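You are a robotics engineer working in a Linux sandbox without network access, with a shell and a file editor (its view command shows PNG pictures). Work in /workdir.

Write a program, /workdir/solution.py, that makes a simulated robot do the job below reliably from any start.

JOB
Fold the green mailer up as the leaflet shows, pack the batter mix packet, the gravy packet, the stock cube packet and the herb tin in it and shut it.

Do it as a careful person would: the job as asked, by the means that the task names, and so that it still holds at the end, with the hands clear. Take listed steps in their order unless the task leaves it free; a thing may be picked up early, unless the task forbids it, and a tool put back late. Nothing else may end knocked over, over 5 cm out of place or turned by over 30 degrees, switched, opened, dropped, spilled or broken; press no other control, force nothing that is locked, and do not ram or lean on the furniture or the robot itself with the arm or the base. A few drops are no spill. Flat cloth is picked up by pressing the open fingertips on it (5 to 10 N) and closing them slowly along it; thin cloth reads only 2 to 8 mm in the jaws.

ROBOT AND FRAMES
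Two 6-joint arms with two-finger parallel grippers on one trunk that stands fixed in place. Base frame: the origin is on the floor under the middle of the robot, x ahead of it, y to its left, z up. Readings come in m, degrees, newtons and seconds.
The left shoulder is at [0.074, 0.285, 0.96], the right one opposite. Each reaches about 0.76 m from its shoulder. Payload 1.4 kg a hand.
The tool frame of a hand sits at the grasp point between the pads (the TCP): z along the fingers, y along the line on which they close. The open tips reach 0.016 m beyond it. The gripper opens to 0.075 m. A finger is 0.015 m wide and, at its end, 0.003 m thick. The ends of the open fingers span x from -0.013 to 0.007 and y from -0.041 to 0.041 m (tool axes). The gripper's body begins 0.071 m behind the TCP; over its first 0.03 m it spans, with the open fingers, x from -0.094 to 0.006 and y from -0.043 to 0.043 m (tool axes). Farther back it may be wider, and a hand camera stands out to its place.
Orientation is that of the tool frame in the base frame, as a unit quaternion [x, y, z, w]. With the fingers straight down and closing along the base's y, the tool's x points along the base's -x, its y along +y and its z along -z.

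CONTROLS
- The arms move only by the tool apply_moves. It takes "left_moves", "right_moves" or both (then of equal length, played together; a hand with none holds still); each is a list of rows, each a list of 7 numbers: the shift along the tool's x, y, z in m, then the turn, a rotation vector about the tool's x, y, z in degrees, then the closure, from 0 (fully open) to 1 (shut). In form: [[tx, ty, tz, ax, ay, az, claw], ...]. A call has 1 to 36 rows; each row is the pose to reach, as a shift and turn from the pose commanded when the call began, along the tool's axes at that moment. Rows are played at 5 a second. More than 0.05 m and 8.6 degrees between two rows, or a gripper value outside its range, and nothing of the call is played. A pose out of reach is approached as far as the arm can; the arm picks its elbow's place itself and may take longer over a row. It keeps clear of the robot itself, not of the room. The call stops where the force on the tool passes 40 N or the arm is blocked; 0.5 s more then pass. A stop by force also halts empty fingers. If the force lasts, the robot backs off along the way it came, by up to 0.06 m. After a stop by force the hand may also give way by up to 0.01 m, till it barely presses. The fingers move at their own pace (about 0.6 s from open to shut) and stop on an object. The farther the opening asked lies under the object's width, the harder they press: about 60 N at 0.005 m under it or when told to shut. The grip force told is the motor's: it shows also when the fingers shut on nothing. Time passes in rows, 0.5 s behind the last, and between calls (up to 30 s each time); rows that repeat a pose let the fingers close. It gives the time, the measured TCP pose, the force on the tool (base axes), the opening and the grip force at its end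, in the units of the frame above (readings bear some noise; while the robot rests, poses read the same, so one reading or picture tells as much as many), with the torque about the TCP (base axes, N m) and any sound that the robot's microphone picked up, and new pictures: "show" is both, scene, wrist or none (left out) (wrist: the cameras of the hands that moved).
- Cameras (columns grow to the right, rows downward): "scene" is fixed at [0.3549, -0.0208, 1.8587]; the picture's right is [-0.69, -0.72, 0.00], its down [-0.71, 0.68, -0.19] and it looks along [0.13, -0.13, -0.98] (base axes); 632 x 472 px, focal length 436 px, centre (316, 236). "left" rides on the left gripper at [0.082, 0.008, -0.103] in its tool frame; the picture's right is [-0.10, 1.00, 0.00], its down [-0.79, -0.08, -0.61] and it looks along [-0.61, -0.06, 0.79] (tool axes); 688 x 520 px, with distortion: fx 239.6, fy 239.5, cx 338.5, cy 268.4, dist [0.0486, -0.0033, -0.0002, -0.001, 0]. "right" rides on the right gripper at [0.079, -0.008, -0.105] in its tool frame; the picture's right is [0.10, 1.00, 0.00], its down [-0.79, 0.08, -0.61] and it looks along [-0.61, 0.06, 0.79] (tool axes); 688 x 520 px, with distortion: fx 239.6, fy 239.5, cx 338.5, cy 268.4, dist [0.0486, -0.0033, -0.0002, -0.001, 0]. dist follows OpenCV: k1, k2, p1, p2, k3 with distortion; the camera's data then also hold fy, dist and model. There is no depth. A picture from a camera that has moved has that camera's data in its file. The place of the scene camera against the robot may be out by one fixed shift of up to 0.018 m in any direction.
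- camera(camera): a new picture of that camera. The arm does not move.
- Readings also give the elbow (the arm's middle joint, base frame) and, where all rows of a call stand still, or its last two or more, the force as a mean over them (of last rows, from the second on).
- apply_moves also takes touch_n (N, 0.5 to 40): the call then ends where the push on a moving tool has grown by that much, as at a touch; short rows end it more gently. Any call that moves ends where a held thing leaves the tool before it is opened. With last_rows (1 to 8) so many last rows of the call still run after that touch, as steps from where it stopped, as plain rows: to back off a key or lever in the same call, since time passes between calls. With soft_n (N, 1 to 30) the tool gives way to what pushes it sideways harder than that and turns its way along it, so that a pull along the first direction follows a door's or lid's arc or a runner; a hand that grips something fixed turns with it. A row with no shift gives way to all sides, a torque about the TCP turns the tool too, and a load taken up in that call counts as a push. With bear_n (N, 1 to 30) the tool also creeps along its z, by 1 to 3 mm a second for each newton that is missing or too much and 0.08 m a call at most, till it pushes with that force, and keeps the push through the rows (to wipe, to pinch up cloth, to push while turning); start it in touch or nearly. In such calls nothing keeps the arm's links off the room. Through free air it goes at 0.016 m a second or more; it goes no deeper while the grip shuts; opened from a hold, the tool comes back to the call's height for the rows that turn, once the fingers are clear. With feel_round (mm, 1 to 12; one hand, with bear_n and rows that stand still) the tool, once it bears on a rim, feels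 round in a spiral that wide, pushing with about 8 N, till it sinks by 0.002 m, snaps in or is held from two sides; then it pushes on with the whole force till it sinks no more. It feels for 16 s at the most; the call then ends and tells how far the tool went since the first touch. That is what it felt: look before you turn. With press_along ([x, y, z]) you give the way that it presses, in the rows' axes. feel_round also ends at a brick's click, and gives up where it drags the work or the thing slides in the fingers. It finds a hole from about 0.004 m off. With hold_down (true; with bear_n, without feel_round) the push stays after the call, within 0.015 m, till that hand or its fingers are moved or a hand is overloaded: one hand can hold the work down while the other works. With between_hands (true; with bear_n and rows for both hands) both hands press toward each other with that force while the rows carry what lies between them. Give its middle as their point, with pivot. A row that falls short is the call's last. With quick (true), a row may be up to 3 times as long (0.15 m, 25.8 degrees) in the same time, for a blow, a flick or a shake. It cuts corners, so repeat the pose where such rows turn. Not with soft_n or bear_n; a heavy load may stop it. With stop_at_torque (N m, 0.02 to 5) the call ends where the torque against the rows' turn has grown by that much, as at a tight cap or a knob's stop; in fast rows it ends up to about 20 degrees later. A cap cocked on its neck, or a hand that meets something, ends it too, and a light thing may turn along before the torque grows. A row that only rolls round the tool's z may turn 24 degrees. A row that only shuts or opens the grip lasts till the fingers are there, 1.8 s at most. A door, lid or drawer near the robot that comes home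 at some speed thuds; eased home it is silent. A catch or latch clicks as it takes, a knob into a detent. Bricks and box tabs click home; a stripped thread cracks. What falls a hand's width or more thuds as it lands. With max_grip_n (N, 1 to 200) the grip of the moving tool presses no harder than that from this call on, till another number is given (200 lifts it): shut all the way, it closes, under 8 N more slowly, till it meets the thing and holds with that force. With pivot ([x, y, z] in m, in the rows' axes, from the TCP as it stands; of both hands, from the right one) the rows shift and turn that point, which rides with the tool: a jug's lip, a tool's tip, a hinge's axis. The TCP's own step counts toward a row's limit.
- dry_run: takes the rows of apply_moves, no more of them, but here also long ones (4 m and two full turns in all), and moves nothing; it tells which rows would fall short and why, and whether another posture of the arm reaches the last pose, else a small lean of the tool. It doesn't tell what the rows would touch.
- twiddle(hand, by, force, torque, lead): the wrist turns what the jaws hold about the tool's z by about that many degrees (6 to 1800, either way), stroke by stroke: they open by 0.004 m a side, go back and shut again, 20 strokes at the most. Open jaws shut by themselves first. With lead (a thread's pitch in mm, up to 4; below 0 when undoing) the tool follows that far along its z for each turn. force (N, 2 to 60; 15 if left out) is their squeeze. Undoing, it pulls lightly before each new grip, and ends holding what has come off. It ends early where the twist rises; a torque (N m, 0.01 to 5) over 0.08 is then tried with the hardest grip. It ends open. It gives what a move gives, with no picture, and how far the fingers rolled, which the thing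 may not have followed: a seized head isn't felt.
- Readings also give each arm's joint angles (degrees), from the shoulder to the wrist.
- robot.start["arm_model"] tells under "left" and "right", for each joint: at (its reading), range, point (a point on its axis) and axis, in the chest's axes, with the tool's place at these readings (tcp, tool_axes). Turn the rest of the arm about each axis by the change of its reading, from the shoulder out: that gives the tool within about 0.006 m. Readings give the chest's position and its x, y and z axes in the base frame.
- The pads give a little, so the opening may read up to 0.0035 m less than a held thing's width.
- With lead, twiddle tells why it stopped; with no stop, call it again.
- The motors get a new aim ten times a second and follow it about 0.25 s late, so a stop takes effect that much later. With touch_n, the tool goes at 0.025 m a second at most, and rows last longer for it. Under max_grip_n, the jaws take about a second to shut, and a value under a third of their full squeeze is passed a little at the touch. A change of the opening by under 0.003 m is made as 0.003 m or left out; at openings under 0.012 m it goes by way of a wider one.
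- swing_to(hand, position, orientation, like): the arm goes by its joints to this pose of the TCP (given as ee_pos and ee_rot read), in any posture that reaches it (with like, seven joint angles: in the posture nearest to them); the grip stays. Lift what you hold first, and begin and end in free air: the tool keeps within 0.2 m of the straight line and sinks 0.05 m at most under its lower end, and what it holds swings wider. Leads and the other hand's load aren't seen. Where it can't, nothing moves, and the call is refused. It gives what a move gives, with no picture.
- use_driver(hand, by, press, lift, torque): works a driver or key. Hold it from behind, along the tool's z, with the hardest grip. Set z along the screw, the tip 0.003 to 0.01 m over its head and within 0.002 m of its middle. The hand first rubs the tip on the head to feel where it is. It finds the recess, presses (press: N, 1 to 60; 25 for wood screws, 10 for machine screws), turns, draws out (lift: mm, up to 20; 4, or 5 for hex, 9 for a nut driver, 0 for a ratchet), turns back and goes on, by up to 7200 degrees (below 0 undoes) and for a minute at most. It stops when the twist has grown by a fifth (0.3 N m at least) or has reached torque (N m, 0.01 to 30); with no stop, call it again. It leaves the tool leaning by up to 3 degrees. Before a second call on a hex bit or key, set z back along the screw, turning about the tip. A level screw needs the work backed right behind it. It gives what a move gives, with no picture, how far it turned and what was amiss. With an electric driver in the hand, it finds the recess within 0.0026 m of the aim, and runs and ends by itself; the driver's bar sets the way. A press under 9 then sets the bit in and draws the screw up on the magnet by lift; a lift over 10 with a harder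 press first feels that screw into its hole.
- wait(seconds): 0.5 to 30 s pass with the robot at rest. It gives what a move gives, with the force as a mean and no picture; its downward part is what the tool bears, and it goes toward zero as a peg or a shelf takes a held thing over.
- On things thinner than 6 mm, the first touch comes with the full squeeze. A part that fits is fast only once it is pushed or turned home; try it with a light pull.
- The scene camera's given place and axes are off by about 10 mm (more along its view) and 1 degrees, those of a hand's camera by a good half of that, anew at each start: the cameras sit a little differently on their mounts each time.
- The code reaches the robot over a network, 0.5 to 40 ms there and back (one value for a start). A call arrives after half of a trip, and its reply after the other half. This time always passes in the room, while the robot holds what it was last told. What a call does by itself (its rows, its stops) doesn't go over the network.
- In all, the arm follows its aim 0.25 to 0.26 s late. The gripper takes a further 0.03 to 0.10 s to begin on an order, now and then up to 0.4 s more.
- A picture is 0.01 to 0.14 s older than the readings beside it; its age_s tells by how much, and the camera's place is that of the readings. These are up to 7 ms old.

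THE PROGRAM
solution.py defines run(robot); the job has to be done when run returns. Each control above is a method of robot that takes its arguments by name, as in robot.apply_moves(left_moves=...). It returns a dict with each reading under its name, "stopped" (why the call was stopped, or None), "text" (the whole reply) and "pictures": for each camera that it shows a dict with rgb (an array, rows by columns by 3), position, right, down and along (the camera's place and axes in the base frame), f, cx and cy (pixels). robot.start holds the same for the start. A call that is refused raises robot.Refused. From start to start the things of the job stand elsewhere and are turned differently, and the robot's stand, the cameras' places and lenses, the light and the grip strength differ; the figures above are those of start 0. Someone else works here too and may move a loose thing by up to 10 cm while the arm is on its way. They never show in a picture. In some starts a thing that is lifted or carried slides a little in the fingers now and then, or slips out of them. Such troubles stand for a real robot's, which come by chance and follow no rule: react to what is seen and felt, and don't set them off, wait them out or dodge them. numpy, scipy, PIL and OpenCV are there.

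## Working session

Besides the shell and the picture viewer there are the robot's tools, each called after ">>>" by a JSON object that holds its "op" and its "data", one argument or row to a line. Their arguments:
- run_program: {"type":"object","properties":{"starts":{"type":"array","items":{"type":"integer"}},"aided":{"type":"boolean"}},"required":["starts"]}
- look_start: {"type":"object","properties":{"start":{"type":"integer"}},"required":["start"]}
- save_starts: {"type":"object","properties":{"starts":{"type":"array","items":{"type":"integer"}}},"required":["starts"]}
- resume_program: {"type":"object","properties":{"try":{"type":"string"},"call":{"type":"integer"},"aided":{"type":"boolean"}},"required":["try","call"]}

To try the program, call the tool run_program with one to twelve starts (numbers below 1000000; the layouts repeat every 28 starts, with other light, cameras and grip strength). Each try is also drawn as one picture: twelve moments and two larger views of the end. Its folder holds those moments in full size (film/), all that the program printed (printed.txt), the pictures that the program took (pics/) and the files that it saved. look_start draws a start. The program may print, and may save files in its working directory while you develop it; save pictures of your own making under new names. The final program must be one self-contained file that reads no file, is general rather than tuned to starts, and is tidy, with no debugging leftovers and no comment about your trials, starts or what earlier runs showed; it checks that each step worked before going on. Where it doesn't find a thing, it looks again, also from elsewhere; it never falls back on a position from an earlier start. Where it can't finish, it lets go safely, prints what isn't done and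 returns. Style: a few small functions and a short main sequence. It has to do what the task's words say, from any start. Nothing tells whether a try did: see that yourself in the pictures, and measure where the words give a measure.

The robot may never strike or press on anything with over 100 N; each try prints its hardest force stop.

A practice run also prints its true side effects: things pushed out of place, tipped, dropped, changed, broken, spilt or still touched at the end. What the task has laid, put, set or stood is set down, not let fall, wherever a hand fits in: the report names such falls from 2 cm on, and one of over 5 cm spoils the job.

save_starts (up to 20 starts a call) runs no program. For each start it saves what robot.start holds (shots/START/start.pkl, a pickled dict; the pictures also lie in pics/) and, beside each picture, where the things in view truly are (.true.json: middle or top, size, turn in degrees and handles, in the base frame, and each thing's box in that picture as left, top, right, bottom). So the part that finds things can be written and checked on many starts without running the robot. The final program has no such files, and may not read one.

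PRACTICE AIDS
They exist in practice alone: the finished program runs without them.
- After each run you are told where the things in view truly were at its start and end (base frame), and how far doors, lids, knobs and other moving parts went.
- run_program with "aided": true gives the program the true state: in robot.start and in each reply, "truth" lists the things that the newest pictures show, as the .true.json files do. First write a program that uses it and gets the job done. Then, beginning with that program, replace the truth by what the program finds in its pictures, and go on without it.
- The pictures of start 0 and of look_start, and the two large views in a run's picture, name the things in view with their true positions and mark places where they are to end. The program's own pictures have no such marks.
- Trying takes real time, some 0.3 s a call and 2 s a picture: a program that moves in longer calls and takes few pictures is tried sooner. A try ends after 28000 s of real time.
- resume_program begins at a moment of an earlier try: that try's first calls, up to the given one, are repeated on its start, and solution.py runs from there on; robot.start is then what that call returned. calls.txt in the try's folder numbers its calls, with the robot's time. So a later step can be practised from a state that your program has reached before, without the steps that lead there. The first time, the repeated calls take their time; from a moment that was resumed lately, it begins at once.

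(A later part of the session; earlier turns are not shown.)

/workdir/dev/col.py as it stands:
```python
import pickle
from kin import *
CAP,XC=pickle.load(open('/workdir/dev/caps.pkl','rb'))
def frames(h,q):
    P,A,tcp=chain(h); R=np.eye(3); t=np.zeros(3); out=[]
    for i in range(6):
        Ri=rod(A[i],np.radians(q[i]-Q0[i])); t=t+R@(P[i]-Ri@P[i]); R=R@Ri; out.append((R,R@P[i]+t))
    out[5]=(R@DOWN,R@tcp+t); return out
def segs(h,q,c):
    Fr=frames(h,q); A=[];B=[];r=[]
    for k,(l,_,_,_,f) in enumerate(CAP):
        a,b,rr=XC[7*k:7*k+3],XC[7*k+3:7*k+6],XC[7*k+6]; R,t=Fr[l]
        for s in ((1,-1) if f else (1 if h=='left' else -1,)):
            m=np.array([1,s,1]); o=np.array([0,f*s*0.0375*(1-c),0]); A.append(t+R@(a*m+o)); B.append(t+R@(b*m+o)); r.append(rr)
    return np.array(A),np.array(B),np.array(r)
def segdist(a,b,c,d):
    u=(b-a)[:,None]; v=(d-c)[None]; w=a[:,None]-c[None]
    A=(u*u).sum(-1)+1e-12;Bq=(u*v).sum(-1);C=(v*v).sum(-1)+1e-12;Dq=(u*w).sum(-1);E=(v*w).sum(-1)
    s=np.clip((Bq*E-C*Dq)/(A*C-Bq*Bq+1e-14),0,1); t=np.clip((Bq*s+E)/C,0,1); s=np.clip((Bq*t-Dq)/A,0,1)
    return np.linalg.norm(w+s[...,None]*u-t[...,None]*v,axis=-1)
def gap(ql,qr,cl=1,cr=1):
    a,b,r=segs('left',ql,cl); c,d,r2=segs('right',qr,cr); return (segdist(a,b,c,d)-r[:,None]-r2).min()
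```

View /workdir/view/a.png

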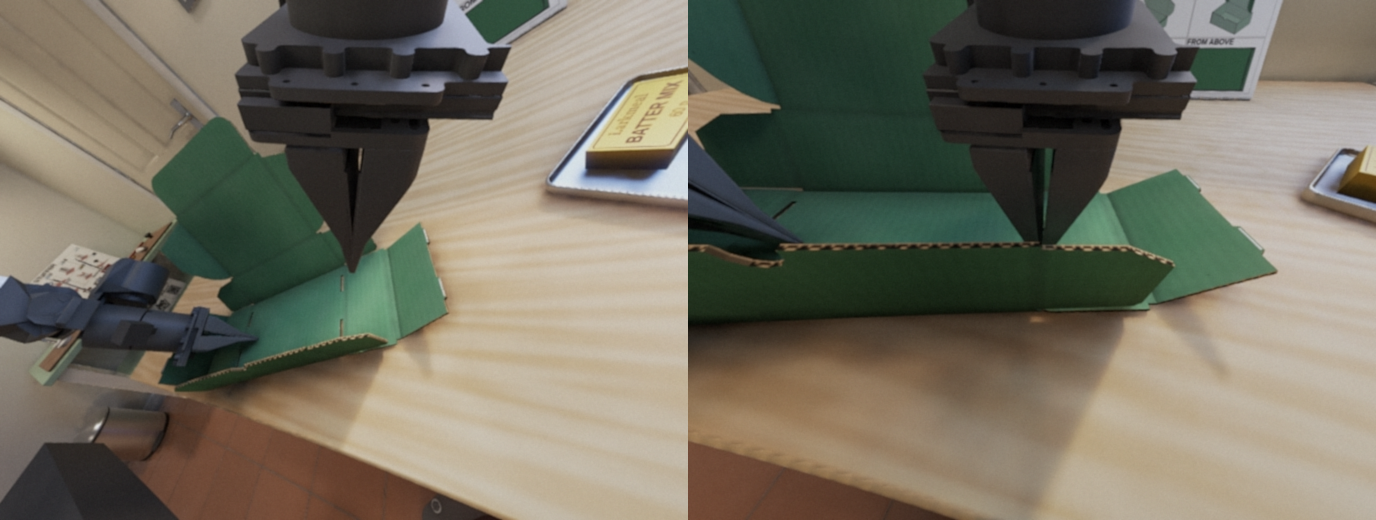

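```bash
cd /workdir; ls; ls dev; wc -l dev/*.py; cat solution.py
```

```text
dev
pics
runs
shots
solution.py
start0
view
__pycache__
best.pkl
boxm.py
cam.py
capfit.py
caps.pkl
col.py
dry.pkl
errfit.py
fit0.py
jl.py
kin.py
layouts.pkl
lib.py
mock.py
mont.py
ops.py
plan.py
poses.pkl
refine.py
sh2.sh
show.sh
   59 dev/boxm.py
   19 dev/cam.py
   69 dev/capfit.py
   22 dev/col.py
   28 dev/errfit.py
   50 dev/fit0.py
   10 dev/jl.py
   46 dev/kin.py
  253 dev/lib.py
   41 dev/mock.py
   15 dev/mont.py
  126 dev/ops.py
  103 dev/plan.py
   17 dev/refine.py
  858 total
import sys,time; sys.path.insert(0,'/workdir/dev')
from ops import *
@guard
def run(robot):
    b=Bot3(robot,'/workdir/runs/046_start21/st/191.pkl'); h='left'
    b.mv(left=((-170,-10,170),lean(140,12,35),1),right=((200,-40,150),lean(160,170,35),1)); b.both('s1')
    base_hold(b,'left'); ear(b,'RFe'); ear(b,'RBe'); b.mv(right=((220,-20,150),lean(90,180,35),1)); b.both('s2')
    side_wall(b,1); b.both('s3')
```

```bash
cd /workdir; cat dev/lib.py
```

```text
import numpy as np, pickle, os
from PIL import Image
from kin import *
from col import gap
SHORT={'front wall':'F','back wall':'B','lid':'Lid','tuck flap':'Tuck','left lid wing':'LW','right lid wing':'RW',
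 'left front ear':'LFe','right front ear':'RFe','left back ear':'LBe','right back ear':'RBe','left outer wall':'LO','right outer wall':'RO',
 'left wall top':'LT','right wall top':'RT','left inner wall':'LI','right inner wall':'RI'}
LOG=open('log.txt','a')
def log(*a): print(*a,file=LOG,flush=True)
class Bot:
    def __init__(s,robot,state=None):
        s.robot=robot; s.r=robot.start; s.n=0
        s.cmd={h:s.pose(h) for h in('left','right')}
        s.claw={h:1-min(1,s.r[h+'_finger_gap']/0.075) for h in('left','right')}
        s.truth={}; s.upd(robot.start)
        if state: s.cmd,s.claw=pickle.load(open(state,'rb'))
    def upd(s,r):
        if 'clock' in r: s.r=r
        s.now={t['name'].replace('green mailer ',''):t for t in r.get('truth',[])}
        s.truth.update(s.now)
    def resync(s):
        for h in s.cmd: s.cmd[h]=s.pose(h)
    def count(s):
        s.n+=1; os.makedirs('st',exist_ok=True); pickle.dump((s.cmd,s.claw),open(f'st/{s.n}.pkl','wb'))
    def pose(s,h): return np.array(s.r[h+'_ee_pos']),Rot.from_quat(s.r[h+'_ee_rot']).as_matrix()
    def angles(s): return ' '.join(f"{v}={s.now[k]['now']:g}" for k,v in SHORT.items() if k in s.now and abs(s.now[k]['now'])>0.15)
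    def frame(s):
        m=s.truth['green mailer']; return np.array([m['centre'][0],m['centre'][1],0.74]),rz(m['yaw'])
    def report(s,tag,hands):
        o,M=s.frame() if 'green mailer' in s.truth else (np.zeros(3),np.eye(3))
        t=f"#{s.n} {tag} t={s.r['clock']:.0f}"
        for h in hands:
            p,R=s.pose(h); e=M.T@(p-s.cmd[h][0])*1000
            t+=f" | {h[0]} m{np.round(M.T@(p-o)*1000).astype(int).tolist()} e{np.round(e).astype(int).tolist()} F{np.round(M.T@s.r[h+'_contact_force']).astype(int).tolist()} g{s.r[h+'_finger_gap']*1000:.0f}"
        m=s.truth.get('green mailer')
        if m: t+=f" | M{m['centre']} {m['yaw']:.0f} {m['tilt']}"
        log(t,'|',s.angles(),('STOP '+str(s.r['stopped'])) if s.r['stopped'] else '',[f'{k}:{v}' for k,v in s.r.items() if 'sound' in k or 'heard' in k] or '')
    def fill(s,paths):
        out={h:[] for h in paths}; cur={h:s.cmd[h] for h in paths}
        for rows in zip(*paths.values()):
            d={h:Rot.from_matrix(cur[h][1].T@r[1]).as_rotvec(degrees=True) for h,r in zip(paths,rows)}
            n=int(1+max(max(np.linalg.norm(r[0]-cur[h][0])/.045,np.linalg.norm(d[h])/8) for h,r in zip(paths,rows)))
            for h,r in zip(paths,rows):
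                out[h]+=[(cur[h][0]+k/n*(r[0]-cur[h][0]),cur[h][1]@rv(d[h]*k/n),r[2]) for k in range(1,n+1)]; cur[h]=r[:2]
        return out
    def play(s,paths,tag='',**kw):
        "paths: hand -> list of (p,R,claw), all equally long"
        paths=s.fill(paths); n=len(next(iter(paths.values()))); show=kw.pop('show',None)
        for a in range(0,n,36):
            args={}
            for h,P in paths.items():
                p0,R0=s.cmd[h]
                args[h+'_moves']=[[*map(float,R0.T@(p-p0)),*map(float,Rot.from_matrix(R0.T@R).as_rotvec(degrees=True)),float(c)] for p,R,c in P[a:a+36]]
            if show and a+36>=n: args['show']=show
            r=s.robot.apply_moves(**args,**kw); s.upd(r)
            for h,P in paths.items():
                p,R,c=P[a:a+36][-1]; s.cmd[h]=(p,R); s.claw[h]=c
            short=[f'{k[:5]}: {v}' for k,v in r.items() if 'out of reach' in k]
            if short: log('   SHORT!',short)
            if r['stopped'] or short: s.resync()
            g=gap(q6(r,'left'),q6(r,'right'),s.claw['left'],s.claw['right'])
            if g<0.012: log('   GAP!',round(g*1000))
            s.count(); s.report(tag,paths)
            if r['stopped']: break
        return r
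    def go(s,tag='',step=0.03,turn=7,hold=0,left=None,right=None,**kw):
        "left/right: list of waypoints (p,R,claw), None keeps; lists equally long"
        W={h:w if isinstance(w,list) else [w] for h,w in(('left',left),('right',right)) if w is not None}
        cur={h:(*s.cmd[h],s.claw[h]) for h in W}; paths={h:[] for h in W}
        for i in range(max(len(w) for w in W.values())):
            tg={h:tuple(c if v is None else v for v,c in zip(w[min(i,len(w)-1)],cur[h])) for h,w in W.items()}
            d={h:Rot.from_matrix(cur[h][1].T@tg[h][1]).as_rotvec(degrees=True) for h in W}
            n=int(np.ceil(max([1]+[max(np.linalg.norm(np.array(tg[h][0])-cur[h][0])/step,np.linalg.norm(d[h])/turn) for h in W])-1e-6))
            for h in W:
                for k in range(1,n+1):
                    f=k/n; paths[h].append((cur[h][0]+f*(np.array(tg[h][0])-cur[h][0]),cur[h][1]@rv(f*d[h]),cur[h][2]+f*(tg[h][2]-cur[h][2])))
                cur[h]=paths[h][-1]
        for h in W: paths[h]+=[paths[h][-1]]*hold
        return s.play(paths,tag,**kw)
    def swing(s,h,p,R,tag='swing',**kw):
        r=s.robot.swing_to(hand=h,position=list(map(float,p)),orientation=list(map(float,Rot.from_matrix(R).as_quat())),**kw); s.upd(r)
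        s.cmd[h]=(np.array(p,float),R); s.count(); s.report(tag,[h]); return r
    def wait(s,t,tag='wait'):
        r=s.robot.wait(seconds=t); s.upd(r); s.count(); s.report(tag,['left','right']); return r
    def pic(s,c,name=None):
        r=s.robot.camera(camera=c); s.upd(r); s.count(); p=r['pictures'][c]
        log(f'#{s.n} pic {c} {name or ""} |',s.angles())
        if name: pickle.dump((p,s.r,s.now),open(name+'.pkl','wb')); Image.fromarray(p['rgb']).save(name+'.png')
        return p
def toolR(M,roll,az,tilt):
    "roll: heading of the hypotenuse side (deg, mailer frame, 90=+Y); lean: tip points toward az by tilt"
    return M@rv(np.cross([0,0,-1],[np.cos(np.radians(az)),np.sin(np.radians(az)),0])*tilt)@rz(roll)@DOWN
def tip(P,R,y=0): return P-R@np.array([-0.003,y,0.016])
def clear(h,q):
    p,R,ps,ax=fk(h,q,True)
    S=[(ps[3],.045),(ps[4],.04),(ps[5],.04),(p+R@[-.044,0,-.12],.04),(p+R@[-.08,.03,-.085],.02),(p+R@[-.08,-.03,-.085],.02),(p+R@[-.01,.03,-.085],.02),(p+R@[-.01,-.03,-.085],.02),(p+R@[.088,0,-.11],.032)]
    return min(np.linalg.norm(np.maximum(0,np.maximum(np.array([-.07,-.43,.84])-c,c-np.array([.17,.43,.89]))))-r for c,r in S)
def fric(h,q): return np.array([.35,.5+.09*abs(grav(h,q)[1]),.6,.7,.65,.6])
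CAL21={'left':(np.array([0.72,-5.33,3.98,-4.49,0.81,-0.48]),np.array([0,.25,.05,.07,.94,.24])),
       'right':(np.array([-0.48,2.11,-2.56,2.8,0.49,-1.44]),np.array([0,-.04,.02,.66,-.18,.02]))}
TIP=np.array([-0.003,0,0.016])
def lean(roll,az=0,tilt=0): return toolR(np.eye(3),roll,az,tilt)
class Bot2(Bot):
    "works in the mailer frame, in mm, with the fingertip's true place"
    def __init__(s,robot,state=None,cal=CAL21):
        Bot.__init__(s,robot); s.cal=cal; s.o,s.M=s.frame()
        s.q={h:q6(s.r,h) for h in cal}; s.dir={h:np.zeros(6) for h in cal}; s.aim={h:s.tipm(h) for h in cal}; s.ff=1
        if state:
            s.cmd,s.claw,s.q,s.dir,s.aim,s.o,s.M=pickle.load(open(state,'rb')); s.n=int(os.path.basename(state)[:-4])
    def count(s):
        s.n+=1; os.makedirs('st',exist_ok=True); pickle.dump((s.cmd,s.claw,s.q,s.dir,s.aim,s.o,s.M),open(f'st/{s.n}.pkl','wb'))
        pickle.dump({k:v for k,v in s.r.items() if k!='pictures'},open(f'st/r{s.n}.pkl','wb'))
    def resync(s):
        for h in s.cmd: s.cmd[h]=s.pose(h); s.q[h]=q6(s.r,h); s.dir[h]=np.zeros(6); s.aim[h]=s.tipm(h)
    def dq(s,h,q): return s.cal[h][0]+s.cal[h][1]*grav(h,q)
    def tipm(s,h):
        q=ik(h,*s.pose(h),q6(s.r,h))[0]; p,R=fk(h,q+s.dq(h,q)); return s.M.T@(p+R@TIP-s.o)*1000,s.M.T@R
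    def solve(s,h,P,R,q):
        R=s.M@R; qt,e=ik(h,s.o+s.M@np.array(P)/1000-R@TIP,R,None if q is None else q+s.dq(h,q))
        q=qt-s.cal[h][0]; q=qt-s.dq(h,q)
        if e>1e-3 or np.any(q<LO+1) or np.any(q>HI-1): log('   IK!',h,np.round(P),round(e,4),q.round())
        c=clear(h,qt)
        if c<0.01: log('   PLATFORM!',h,np.round(P),round(c,3))
        return q
    def report(s,tag,hands):
        t=f"#{s.n} {tag}"
        for h in hands:
            P,R=s.tipm(h); e=P-s.aim[h][0]; er=Rot.from_matrix(R@s.aim[h][1].T).as_rotvec(degrees=True)
            f=lambda v:' '.join(str(int(round(x))) for x in v)
            t+=f" | {h[0]}({f(P)}) e({f(e)}) r({f(er)}) F({f(s.M.T@s.r[h+'_contact_force'])}) g{s.r[h+'_finger_gap']*1000:.0f}"
        m=s.now.get('green mailer')
        if m:
            d=s.M.T@(np.array(m['centre'])-s.o)*1000; y=m['yaw']-np.degrees(np.arctan2(s.M[1,0],s.M[0,0]))
            t+=f" | M({d[0]:.0f} {d[1]:.0f} {d[2]:.0f} y{y:.0f} t{m['tilt']})"
        log(t,s.angles(),('STOP '+str(s.r['stopped'])) if s.r['stopped'] else '',[f'{k}:{v}' for k,v in s.r.items() if 'sound' in k or 'heard' in k] or '')
    def mv(s,tag='',step=25,turn=5,hold=1,left=None,right=None,**kw):
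        W={h:w if isinstance(w,list) else [w] for h,w in(('left',left),('right',right)) if w is not None}
        cur={h:(*s.aim[h],s.claw[h]) for h in W}; paths={h:[] for h in W}
        for i in range(max(len(w) for w in W.values())):
            tg={h:tuple(c if v is None else v for v,c in zip(w[min(i,len(w)-1)],cur[h])) for h,w in W.items()}
            d={h:Rot.from_matrix(cur[h][1].T@tg[h][1]).as_rotvec(degrees=True) for h in W}
            n=int(np.ceil(max([1]+[max(np.linalg.norm(np.array(tg[h][0])-cur[h][0])/step,np.linalg.norm(d[h])/turn) for h in W])-1e-6))
            for h in W:
                for k in range(1,n+1):
                    f=k/n; paths[h].append((cur[h][0]+f*(np.array(tg[h][0])-cur[h][0]),cur[h][1]@rv(f*d[h]),cur[h][2]+f*(tg[h][2]-cur[h][2])))
                cur[h]=paths[h][-1]
        rows={}
        for h in W:
            rows[h]=[]
            for P,R,c in paths[h]+[paths[h][-1]]*hold:
                q=s.solve(h,P,R,s.q[h]); s.dir[h]=np.clip(s.dir[h]+np.clip((q-s.q[h])/0.3,-1,1),-1,1); s.q[h]=q
                g=np.abs(grav(h,q)); fr=fric(h,q)
                rows[h].append((*fk(h,np.clip(q+s.ff*fr*s.dir[h],LO,HI)),c))
            s.aim[h]=cur[h][:2]
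        return s.play(rows,tag,**kw)
    def settle(s,*hands,n=3,tol=1.0):
        for it in range(n):
            rows={}
            for h in hands:
                if np.linalg.norm(s.tipm(h)[0]-s.aim[h][0])<tol: continue
                q=ik(h,*s.pose(h),q6(s.r,h))[0]; qc=ik(h,*s.cmd[h],q)[0]; e=s.q[h]-q; fr=fric(h,q)
                new=np.where(np.sign(e)*(qc-q)>0.6*fr,qc+e,s.q[h]+0.9*fr*np.sign(e)); new=np.where(abs(e)<0.12,qc,new)
                s.dir[h]=np.where(abs(e)<0.12,s.dir[h],np.sign(e)); rows[h]=[(*fk(h,new),s.claw[h])]
            if not rows: break
            s.play(rows,'settle')
    def force(s,h): return s.M.T@np.array(s.r.get(h+'_mean force',s.r[h+'_contact_force']))
    def land(s,h,f=3,dz=1.5,zmin=-25):
        while s.force(h)[2]<f and s.aim[h][0][2]>zmin:
            s.mv('land',hold=2,**{h:(s.aim[h][0]-[0,0,dz],None,None)})
    def jump(s,h,P,R,tag='jump'):
        q=s.solve(h,P,R,None); s.q[h]=q; s.dir[h]=np.zeros(6); s.aim[h]=(np.array(P,float),R)
        return s.swing(h,*fk(h,q),tag,like=list(map(float,np.insert(q,2,0))))
def cosd(a): return np.cos(np.radians(a))
def sind(a): return np.sin(np.radians(a))
KP=np.array([80,80,80,10,10,10.])
class Bot3(Bot2):
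    "adds a working point on the tool (pt) and a force fed forward there (F), both per hand"
    def __init__(s,robot,state=None,cal=CAL21):
        s.pt={h:TIP.copy() for h in cal}; s.F={h:np.zeros(3) for h in cal}; s.I={h:np.zeros(6) for h in cal}; s.quiet=False
        Bot2.__init__(s,robot,None,cal)
        if state:
            s.__dict__.update(pickle.load(open(state,'rb')))
    def count(s):
        s.n+=1; os.makedirs('st',exist_ok=True)
        pickle.dump({k:getattr(s,k) for k in 'cmd claw q dir aim o M n pt F I'.split()},open(f'st/{s.n}.pkl','wb'))
        pickle.dump({k:v for k,v in s.r.items() if k!='pictures'},open(f'st/r{s.n}.pkl','wb'))
    def resync(s):
        Bot2.resync(s)
        for h in s.F: s.F[h]=np.zeros(3); s.I[h]=np.zeros(6)
    def use(s,h,y=0,x=-3,z=16):
        new=np.array([x,y,z])/1000; P,R=s.aim[h]; s.aim[h]=(P+R@(new-s.pt[h])*1000,R); s.pt[h]=new
    def tipm(s,h):
        q=ik(h,*s.pose(h),q6(s.r,h))[0]; p,R=fk(h,q+s.dq(h,q)); return s.M.T@(p+R@s.pt[h]-s.o)*1000,s.M.T@R
    def solve(s,h,P,R,q):
        R=s.M@R; qt,e=ik(h,s.o+s.M@np.array(P)/1000-R@s.pt[h],R,None if q is None else q+s.dq(h,q))
        q=qt-s.cal[h][0]; q=qt-s.dq(h,q)
        if e>1e-3 or np.any(q<LO+1) or np.any(q>HI-1): log('   IK!',h,np.round(P),round(e,4),q.round())
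        c=clear(h,qt)
        if c<0.01: log('   PLATFORM!',h,np.round(P),round(c,3))
        return q
    def dforce(s,h,q,F):
        p,R,ps,ax=fk(h,q,True); return np.degrees(np.cross(ax,p+R@s.pt[h]-ps)@(s.M@F)/KP)
    def mv(s,tag='',step=25,turn=5,hold=1,left=None,right=None,fstep=1.5,track=0,gain=.7,cap=4,keep=False,verbose=False,**kw):
        "waypoints (P,R,claw[,F])"
        W={h:w if isinstance(w,list) else [w] for h,w in(('left',left),('right',right)) if w is not None}
        cur={h:(*s.aim[h],s.claw[h],s.F[h]) for h in W}; paths={h:[] for h in W}
        for i in range(max(len(w) for w in W.values())):
            tg={h:tuple(c if v is None else np.array(v,float) for v,c in zip((*w[min(i,len(w)-1)],None),cur[h])) for h,w in W.items()}
            d={h:Rot.from_matrix(cur[h][1].T@tg[h][1]).as_rotvec(degrees=True) for h in W}
            n=int(np.ceil(max([1]+[max(np.linalg.norm(tg[h][0]-cur[h][0])/step,np.linalg.norm(d[h])/turn,np.linalg.norm(tg[h][3]-cur[h][3])/fstep) for h in W])-1e-6))
            for h in W:
                c,t=cur[h],tg[h]
                for k in range(1,n+1):
                    f=k/n; paths[h].append((c[0]+f*(t[0]-c[0]),c[1]@rv(f*d[h]),c[2]+f*(t[2]-c[2]),c[3]+f*(t[3]-c[3])))
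                cur[h]=paths[h][-1]
        for h in W: paths[h]+=[paths[h][-1]]*hold
        n=len(paths[h]); chunk=track or n
        for a in range(0,n,chunk):
            rows={}
            for h in W:
                rows[h]=[]
                if not track and not keep: s.I[h]=np.zeros(6)
                for P,R,c,F in paths[h][a:a+chunk]:
                    q=s.solve(h,P,R,s.q[h]); s.dir[h]=np.clip(s.dir[h]+np.clip((q-s.q[h])/0.3,-1,1),-1,1); s.q[h]=q
                    qc=np.clip(q+s.ff*fric(h,q)*s.dir[h]+s.dforce(h,q,F)+s.I[h],LO,HI)
                    if clear(h,qc)<0.005: log('   PLATFORM cmd!',h,np.round(P))
                    rows[h].append((*fk(h,qc),c))
                s.aim[h]=(P,R); s.F[h]=F
            s.quiet=a+chunk<n and not verbose
            r=s.play(rows,tag,**kw); s.quiet=False
            if r['stopped']: break
            if track:
                for h in W:
                    q=ik(h,*s.pose(h),q6(s.r,h))[0]; p,R,ps,ax=fk(h,q,True)
                    lim=np.degrees(cap*np.linalg.norm(np.cross(ax,p+R@s.pt[h]-ps),axis=1)/KP)+.7
                    s.I[h]=np.clip(s.I[h]+gain*(s.q[h]-q),-lim,lim)
        return r
    def report(s,tag,hands):
        if s.quiet and not s.r['stopped']: return
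        t=f"#{s.n} {tag}"
        for h in hands:
            P,R=s.tipm(h); e=P-s.aim[h][0]; er=Rot.from_matrix(R@s.aim[h][1].T).as_rotvec(degrees=True)
            f=lambda v:' '.join(str(int(round(x))) for x in v)
            t+=f" | {h[0]}({P[0]:.0f} {P[1]:.1f} {P[2]:.1f}) e({f(e)}) r({f(er)}) F({f(s.M.T@s.r[h+'_contact_force'])}) g{s.r[h+'_finger_gap']*1000:.0f}"
        m=s.now.get('green mailer')
        if m:
            d=s.M.T@(np.array(m['centre'])-s.o)*1000; y=m['yaw']-np.degrees(np.arctan2(s.M[1,0],s.M[0,0]))
            t+=f" | M({d[0]:.0f} {d[1]:.0f} {d[2]:.0f} y{y:.0f} t{m['tilt']})"
        log(t,s.angles(),('STOP '+str(s.r['stopped'])) if s.r['stopped'] else '',[f'{k}:{v}' for k,v in s.r.items() if 'sound' in k or 'heard' in k] or '')
    def both(s,name=None):
        r=s.play({h:[(*s.cmd[h],s.claw[h])] for h in s.cmd},'both',show='both')
        if name:
            for c,p in r.get('pictures',{}).items(): pickle.dump((p,{k:v for k,v in s.r.items() if k!='pictures'},s.now),open(f'{name}_{c}.pkl','wb')); Image.fromarray(p['rgb']).save(f'{name}_{c}.png')
```

```bash
cd /workdir; cat dev/ops.py; cat dev/boxm.py
```

```text
from lib import *
def hd(a): return np.array([cosd(a),sind(a),0])
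class Pinch:
    def __init__(p,b,h,A,d,roll,xl=0):
        p.b,p.h,p.d=b,h,d; p.s=1 if abs((roll+90-d+180)%360-180)<1 else -1
        p.ax=np.cross(hd(d),[0,0,1]); p.R0=rv(hd(d)*xl)@lean(roll); p.A=np.array([*A,2.0])
    def R(p,a): return rv(p.ax*a)@p.R0
    def mv(p,tag,*w,**k): return p.b.mv(tag,**{p.h:w if len(w)>1 else w[0]},**k)
    def gap(p): return p.b.r[p.h+'_finger_gap']*1000
    def start(p,N=14,grip=8):
        b,h,A=p.b,p.h,p.A; b.use(h,-p.s*37.5)
        if np.linalg.norm(b.aim[h][0][:2]-A[:2])>30 or Rot.from_matrix(b.aim[h][1].T@p.R0).magnitude()>0.9: b.jump(h,A+[0,0,90],p.R(-3))
        p.mv('over',A+[0,0,22],p.R(-3),0); p.mv('low',A+[0,0,10],None,None,step=6); b.settle(h,n=2)
        p.mv('down',A+[0,0,1],None,None,step=3)
        b.use(h,-p.s*20); p.mv('press',None,None,None,(0,0,-N),fstep=3)
        p.N,p.grip=N,grip
    def close(p):
        b,h=p.b,p.h
        b.play({h:[(*b.cmd[h],1)]*6},'close',max_grip_n=p.grip); p.anchor()
        p.mv('lat',None,None,None,-hd(p.d)*p.grip*.35-[0,0,p.N],hold=0)
    def squeeze(p):
        b,h=p.b,p.h; W=[]
        for g in np.linspace(65,5,13):
            W.append((p.A+hd(p.d)*g/2+[0,0,1],p.R(0),1-(g-5)/75))
        b.use(h,0); p.mv('squeeze',W,max_grip_n=p.grip,hold=3)
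    def anchor(p):
        b,h=p.b,p.h; b.pt[h]=np.array([-3,-p.s*p.gap()/2,16])/1000; b.aim[h]=(p.A,b.aim[h][1])
    def turn(p,a): p.mv(f'rot{a}',None,p.R(a),1,turn=3)
    def leave(p,a=0):
        b,h=p.b,p.h; b.play({h:[(*b.cmd[h],0)]*3},'open')
        p.mv('unload',None,None,None,(0,0,0),fstep=5,hold=0)
        p.mv('up',b.aim[h][0]+[0,0,30]+hd(p.d)*10,p.R(a*.6),None,hold=0); p.mv('up',b.aim[h][0]+[0,0,50],p.R(0),None)

def pinch(b,h,A,d,roll,rot,N=14,grip=8,xl=0):
    p=Pinch(b,h,A,d,roll,xl); p.start(N,grip); p.close()
    for a in (rot/2,rot): p.turn(a)
    p.leave(rot); b.o=b.frame()[0]
def reframe(b,o=None,yaw=None):
    o0,M0=b.o,b.M
    b.o=b.frame()[0] if o is None else np.array([*o,.74]); b.M=b.frame()[1] if yaw is None else rz(yaw)
    for h,(P,R) in b.aim.items(): b.aim[h]=(b.M.T@(o0+M0@P/1000-b.o)*1000,b.M.T@M0@R); b.F[h]=b.M.T@M0@b.F[h]
def goto(b,h,P,R,claw=None,tag='goto'):
    if np.linalg.norm(b.aim[h][0]-P)>150 or Rot.from_matrix(b.aim[h][1].T@R).magnitude()>0.9: b.jump(h,P,R)
    b.mv(tag,**{h:(P,R,claw)},hold=1 if claw in(None,b.claw[h]) else 3)
def hold(b,h,P,R,N=16):
    b.use(h,0); P=np.array([*P,3.]); goto(b,h,P+[0,0,100],R,1)
    b.mv('over',**{h:(P+[0,0,12],None,None)}); b.mv('hold',step=4,fstep=4,**{h:[(P,None,None),(P,None,None,(0,0,-N))]})
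def release(b,h,d=(0,0,90)):
    b.mv('release',fstep=6,**{h:[(None,None,None,(0,0,0)),(b.aim[h][0]+[0,0,12],None,None),(b.aim[h][0]+d,None,None)]})
def guard(f):
    def run(robot):
        try: f(robot)
        except Exception as e:
            import traceback; log('EXC',repr(e),[(x.name,x.lineno) for x in traceback.extract_tb(e.__traceback__)][1:4])
    return run
def raise_wall(b,h,A,d,roll,rot,N=14,grip=8,xl=0,tries=3):
    for k in range(tries):
        p=Pinch(b,h,A,d,roll,xl); p.start(N,grip); p.close(); a=0
        while a<rot and p.gap()>22:
            a=min(rot,a+11); p.anchor(); p.turn(a)
        up=p.gap()<=22; p.leave(a); b.o=b.frame()[0]
        if up: return True
def back_wall(b,top=143):
    h='left'; R=lean(130,40,64); b.use(h,37.5*np.sign((R.T@[0,0,-1])[1]))
    goto(b,h,(-165,170,100),R,0)
    hold(b,'right',(85,-25),lean(200,178,28),N=17)
    b.mv(left=((-165,170,20),None,None)); b.mv('down',step=5,track=2,left=((-160,175,4),None,None))
    b.mv('under',step=8,track=3,left=((-108,212,4),None,None))
    def arc(a):
        az=np.interp(a,[10,50],[40,15]); return ((-105,66.5+145*cosd(a),3+145*sind(a)),lean(90+az,az,64),None)
    b.mv('arc',step=16,track=3,left=[arc(a) for a in np.arange(6,67,6)]); b.wait(3)
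    b.mv('back',step=25,left=[arc(a) for a in(50,35,20)])
    b.mv('out',left=(b.aim[h][0]+[-80,-20,0],None,1)); b.use(h,0)
    def arc(a,X=-78):
        az=np.interp(a,[20,60,120],[25,10,0]); return ((X,66.5+120*cosd(a),3+120*sind(a)),lean(90+az,az,np.interp(a,[90,150],[58,45])),1)
    b.mv('pre',left=arc(7,-175)); b.mv('in',step=18,track=3,left=arc(7))
    b.mv('arc',step=18,track=3,left=[arc(a) for a in np.arange(15,104,8)]); b.wait(3)
    b.mv('back',step=25,left=[arc(a) for a in range(95,40,-10)])
    release(b,'right',(20,0,70)); b.o=b.frame()[0]; hold(b,'right',(163,-25),lean(100,180,34),N=17)
    for a0,a1 in((52,100),(108,top-4)): b.mv(f'arc{a1}',step=18,track=3,left=[arc(a) for a in np.linspace(a0,a1,7)])
    b.wait(4); b.mv('back',step=25,left=[arc(a) for a in range(top-15,68,-10)])
    b.mv('out',left=(b.aim[h][0]+[-110,0,20],lean(115,25,50),None))
    release(b,'right'); b.o=b.frame()[0]
def front_wall(b,top=139,X=-30):
    h='left'; b.use(h,0); F0=angs(b)['F']
    def arc(a,f=0):
        R=slerp(lean(0,50,13),lean(0,45,25),np.clip((a-55)/80,0,1)); F=f*np.array([0,sind(a),cosd(a)])
        if a<=85: return (np.array([X,-66.5-65*cosd(a),1.5+65*sind(a)])+R[:,2]*13+[0,-4,0],R,1,F)
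        return ((X,-66.5-54*cosd(a-4),1.5+54*sind(a-4)),R,1,F)
    P,R,_,_=arc(F0); P=P+[0,-10,0]
    b.mv(left=(P+[-10,0,60],R,1))
    hold(b,'right',(28,30),lean(100,170,40),N=18)
    b.mv('down',left=(P,R,None))
    for a0,a1 in((F0+3,85),(95,110),(118,top)): b.mv(f'arc{a1}',step=12,track=2,cap=5,left=[arc(a,np.interp(a,[F0,100,140],[0,3,5])) for a in np.linspace(a0,a1,4)])
    b.wait(4); b.mv('back',step=15,fstep=3,left=[arc(a) for a in(120,100,85,70)]+[(arc(70)[0]+np.array([0,-5,50]),None,None)])
    release(b,'right',(30,-20,110)); b.o=b.frame()[0]
from boxm import place
def slerp(Ra,Rb,f): return Ra@rv(f*Rot.from_matrix(Ra.T@Rb).as_rotvec(degrees=True))
def onp(n,x,y,off,ang):
    R,t=place(ang)[n]; return R@np.array([x,y,off])+t
def angs(b): return {**{v:b.truth[k]['now'] for k,v in SHORT.items() if k in b.truth},**eval('dict(%s)'%os.environ.get('ANG',''))}
def base_hold(b,h,N=11):
    hold(b,h,*{'left':((-60,-8),lean(170,12,25)),'right':((70,0),lean(160,160,25))}[h],N)
def ear(b,n,E1=142,rho=24,e=44):
    s=-1 if n[0]=='L' else 1; y=-1 if n[1]=='F' else 1; h='left' if s<0 else 'right'; A=angs(b); W=[]
    o0,o1={'LBe':((110,15,38),(160,90,40)),'RBe':((90,180,42),(45,120,38)),'LFe':((170,0,10),(170,0,10)),'RFe':((180,180,30),(180,180,30))}[n]
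    for E in np.linspace(-30,E1,13):
        W.append((onp(n,s*(105+e),y*(66.5+rho),-5,{**A,n:E}),slerp(lean(*o0),lean(*o1),max(0,E)/E1),1))
    b.use(h,0); P,R,_=W[0]; goto(b,h,P-R[:,2]*80+[0,0,20],R,1)
    b.mv('pre',step=20,**{h:[(P-R[:,2]*60,None,None),W[0]]})
    b.mv('ear90',step=14,turn=8,track=3,hold=0,**{h:W[1:10]}); b.mv('ear',step=14,turn=8,track=2,**{h:W[10:]}); b.wait(4)
    b.mv('back',step=20,turn=8,hold=0,**{h:W[-2:6:-1]+[(W[7][0]-W[7][1][:,2]*50+[0,0,25],None,None)]})
def roll_path(s,phi0,Y=-14,l=46):
    "(tip of the inner finger, R, gap)"
    n='RL'[s<0]; out=[]
    def pt(th,phi,al,g,off=-2): out.append((onp(n+'I',s*(180+l),Y,off,{n+'O':th,n+'T':max(0,phi-phi0)*90/(180-phi0),n+'I':phi-max(0,phi-phi0)*90/(180-phi0)}),rx(8)@lean(90,90+90*s,al),g))
    for th in np.arange(0,91,10): pt(th,phi0+th/90*max(15,60-phi0),np.interp(th+phi0,[22,110],[45,22]),np.interp(th,[30,90],[0,55]))
    p1=phi0+max(15,60-phi0)
    for phi in np.linspace(p1,180,10)[1:]: pt(90,phi,np.interp(phi,[100,175],[22,0]),np.interp(phi,[90,110,135,160,180],[66,62,48,31,16]))
    return [(P-s*g/2*R[:,1],R,1-g/75) for P,R,g in out]
def side_wall(b,s):
    h='left' if s<0 else 'right'; n='RL'[s<0]; W=roll_path(s,angs(b)[n+'I']); P,R,_=W[0]; b.use(h,0)
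    P0=np.array([P[0]+s*30,P[1],max(8,P[2]-12)]); goto(b,h,P0+[0,0,100],R,1)
    b.mv('pre',**{h:(P0+[0,0,12],None,None)}); b.mv('low',step=6,track=2,**{h:[(P0,None,None),(P0-[s*25,0,0],None,None)]},max_grip_n=15)
    for a,c in((1,4),(4,7),(7,10),(10,13),(13,15),(15,17),(17,19)): b.mv(f'roll{c}',step=12,turn=8,track=2,hold=0,**{h:W[a:c]})
    b.play({h:[(*b.cmd[h],1)]*6},'squeeze',max_grip_n=25)
import numpy as np, cv2
from kin import *
def mirror(P): return [(-x,y) for x,y in P[::-1]]
def sym(P): return P+mirror(P)
EAR=[(105,69),(162,69),(166,73),(166,113.5),(141,126),(105,128.5)]
WING=[(96.5,133),(112,139),(125,149),(140,167),(152.3,188),(152.3,234),(96.5,254)]
# name: parent, hinge point, direction from hinge into the panel, outline
PAN={'base':(None,None,None,sym([(108,-66.5),(108,66.5)])),
 'F':('base',(0,-66.5),(0,-1),sym([(0,-120.5),(7.4,-123.6),(10.5,-131),(105,-131),(105,-66.5)])),
 'B':('base',(0,66.5),(0,1),sym([(105,66.5),(105,131)])),
 'Lid':('B',(0,131),(0,1),sym([(96.5,131),(96.5,260.7)])),
 'Tuck':('Lid',(0,260.7),(0,1),sym([(92,260.7),(92,299),(89,309),(82,316),(72,319)]))}
for s,n in((1,'R'),(-1,'L')):
    m=lambda P:[(s*x,y) for x,y in (P if s>0 else P[::-1])]
    PAN[n+'Fe']=('F',(s*105,0),(s,0),m([(x,-y) for x,y in EAR[::-1]]))
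    PAN[n+'Be']=('B',(s*105,0),(s,0),m(EAR))
    PAN[n+'W']=('Lid',(s*96.5,0),(s,0),m(WING))
    PAN[n+'O']=('base',(s*108,0),(s,0),m([(108,-67.3),(173.3,-67.3),(173.3,67.3),(108,67.3)]))
    PAN[n+'T']=(n+'O',(s*173.3,0),(s,0),m([(173.3,-63),(180,-63),(180,63),(173.3,63)]))
    PAN[n+'I']=(n+'T',(s*180,0),(s,0),m([(180,-63),(243,-60),(243,60),(180,63)]))
def place(ang):
    "panel -> (R,t): flat coordinates (z=0 at mid-plane) to mailer frame"
    T={}
    for n,(par,h,d,_) in PAN.items():
        if par is None: T[n]=(np.eye(3),np.array([0,0,1.5])); continue
        R0,t0=T[par]; h=np.array([*h,0.]); Rh=rv(np.cross([*d,0],[0,0,1])*ang.get(n,0)); T[n]=(R0@Rh,t0+R0@(h-Rh@h))
    return T
def poly_dist(P,xy):
    P=np.array(P,float); A=P; Bq=np.roll(P,-1,0); d=Bq-A; w=xy[:,None]-A[None]
    t=np.clip((w*d).sum(-1)/((d*d).sum(-1)+1e-9),0,1); e=np.linalg.norm(w-t[...,None]*d,axis=-1).min(1)
    ins=(((A[:,1]>xy[:,None,1])!=(Bq[:,1]>xy[:,None,1]))&(xy[:,None,0]<A[:,0]+d[:,0]*w[...,1]/(d[:,1]+1e-12))).sum(1)%2==1
    return np.where(ins,0,e)
def card_dist(pts,rad,ang):
    out={}
    for n,(R,t) in place(ang).items():
        L=(pts-t)@R; out[n]=np.hypot(poly_dist(PAN[n][3],L[:,:2]),L[:,2])-1.5-rad
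    return out
def cloud(g):
    "gripper spheres in the tool frame (mm): points, radii, part (0 finger, 1 rest)"
    P=[]
    for z in np.arange(16,-72,-4.):
        x0=np.interp(z,[-71,-54,-16,16],[-70,-58,-30,-8]); x1=np.interp(z,[-54,-16,16],[6,5,2]); th=np.interp(z,[-54,-16,16],[21,6,1.5])
        for x in np.linspace(x0,x1,int((x1-x0)/6)+2):
            for s in(1,-1): P+=[(x,s*g/2,z,0,0),(x,s*(g/2+th),z,0,0)]
    for z in(-71,-81,-91,-101):
        for x in np.linspace(-94,6,18):
            for y in np.linspace(-43,43,15):
                if z==-71 or abs(y)==43 or x in(-94,6): P.append((x,y,z,0,1))
    for z in np.arange(-110,-200,-15): P.append((-44,0,z,36,1))
    P+=[(82,0,-110,25,1),(55,0,-105,15,1),(30,0,-100,15,1),(-44,0,-205,48,1)]
    P=np.array(P,float); return P[:,:3],P[:,3],P[:,4]
CL={}
def clearance(tip,R,ang,g=0,pt=(-3,0,16),skip=12):
    "smallest distances (finger beyond skip mm from the tip, rest) with the panel's name"
    if g not in CL: CL[g]=cloud(g)
    P,r,part=CL[g]; W=np.array(tip)+(P-pt)@R.T; D=card_dist(W,r,ang); D['table']=W[:,2]-r; res=[]
    for m in((part==0)&(P[:,2]<16-skip),part==1):
        k=min(D,key=lambda n:D[n][m].min()); res.append((k,int(round(D[k][m].min()))))
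    return res
```

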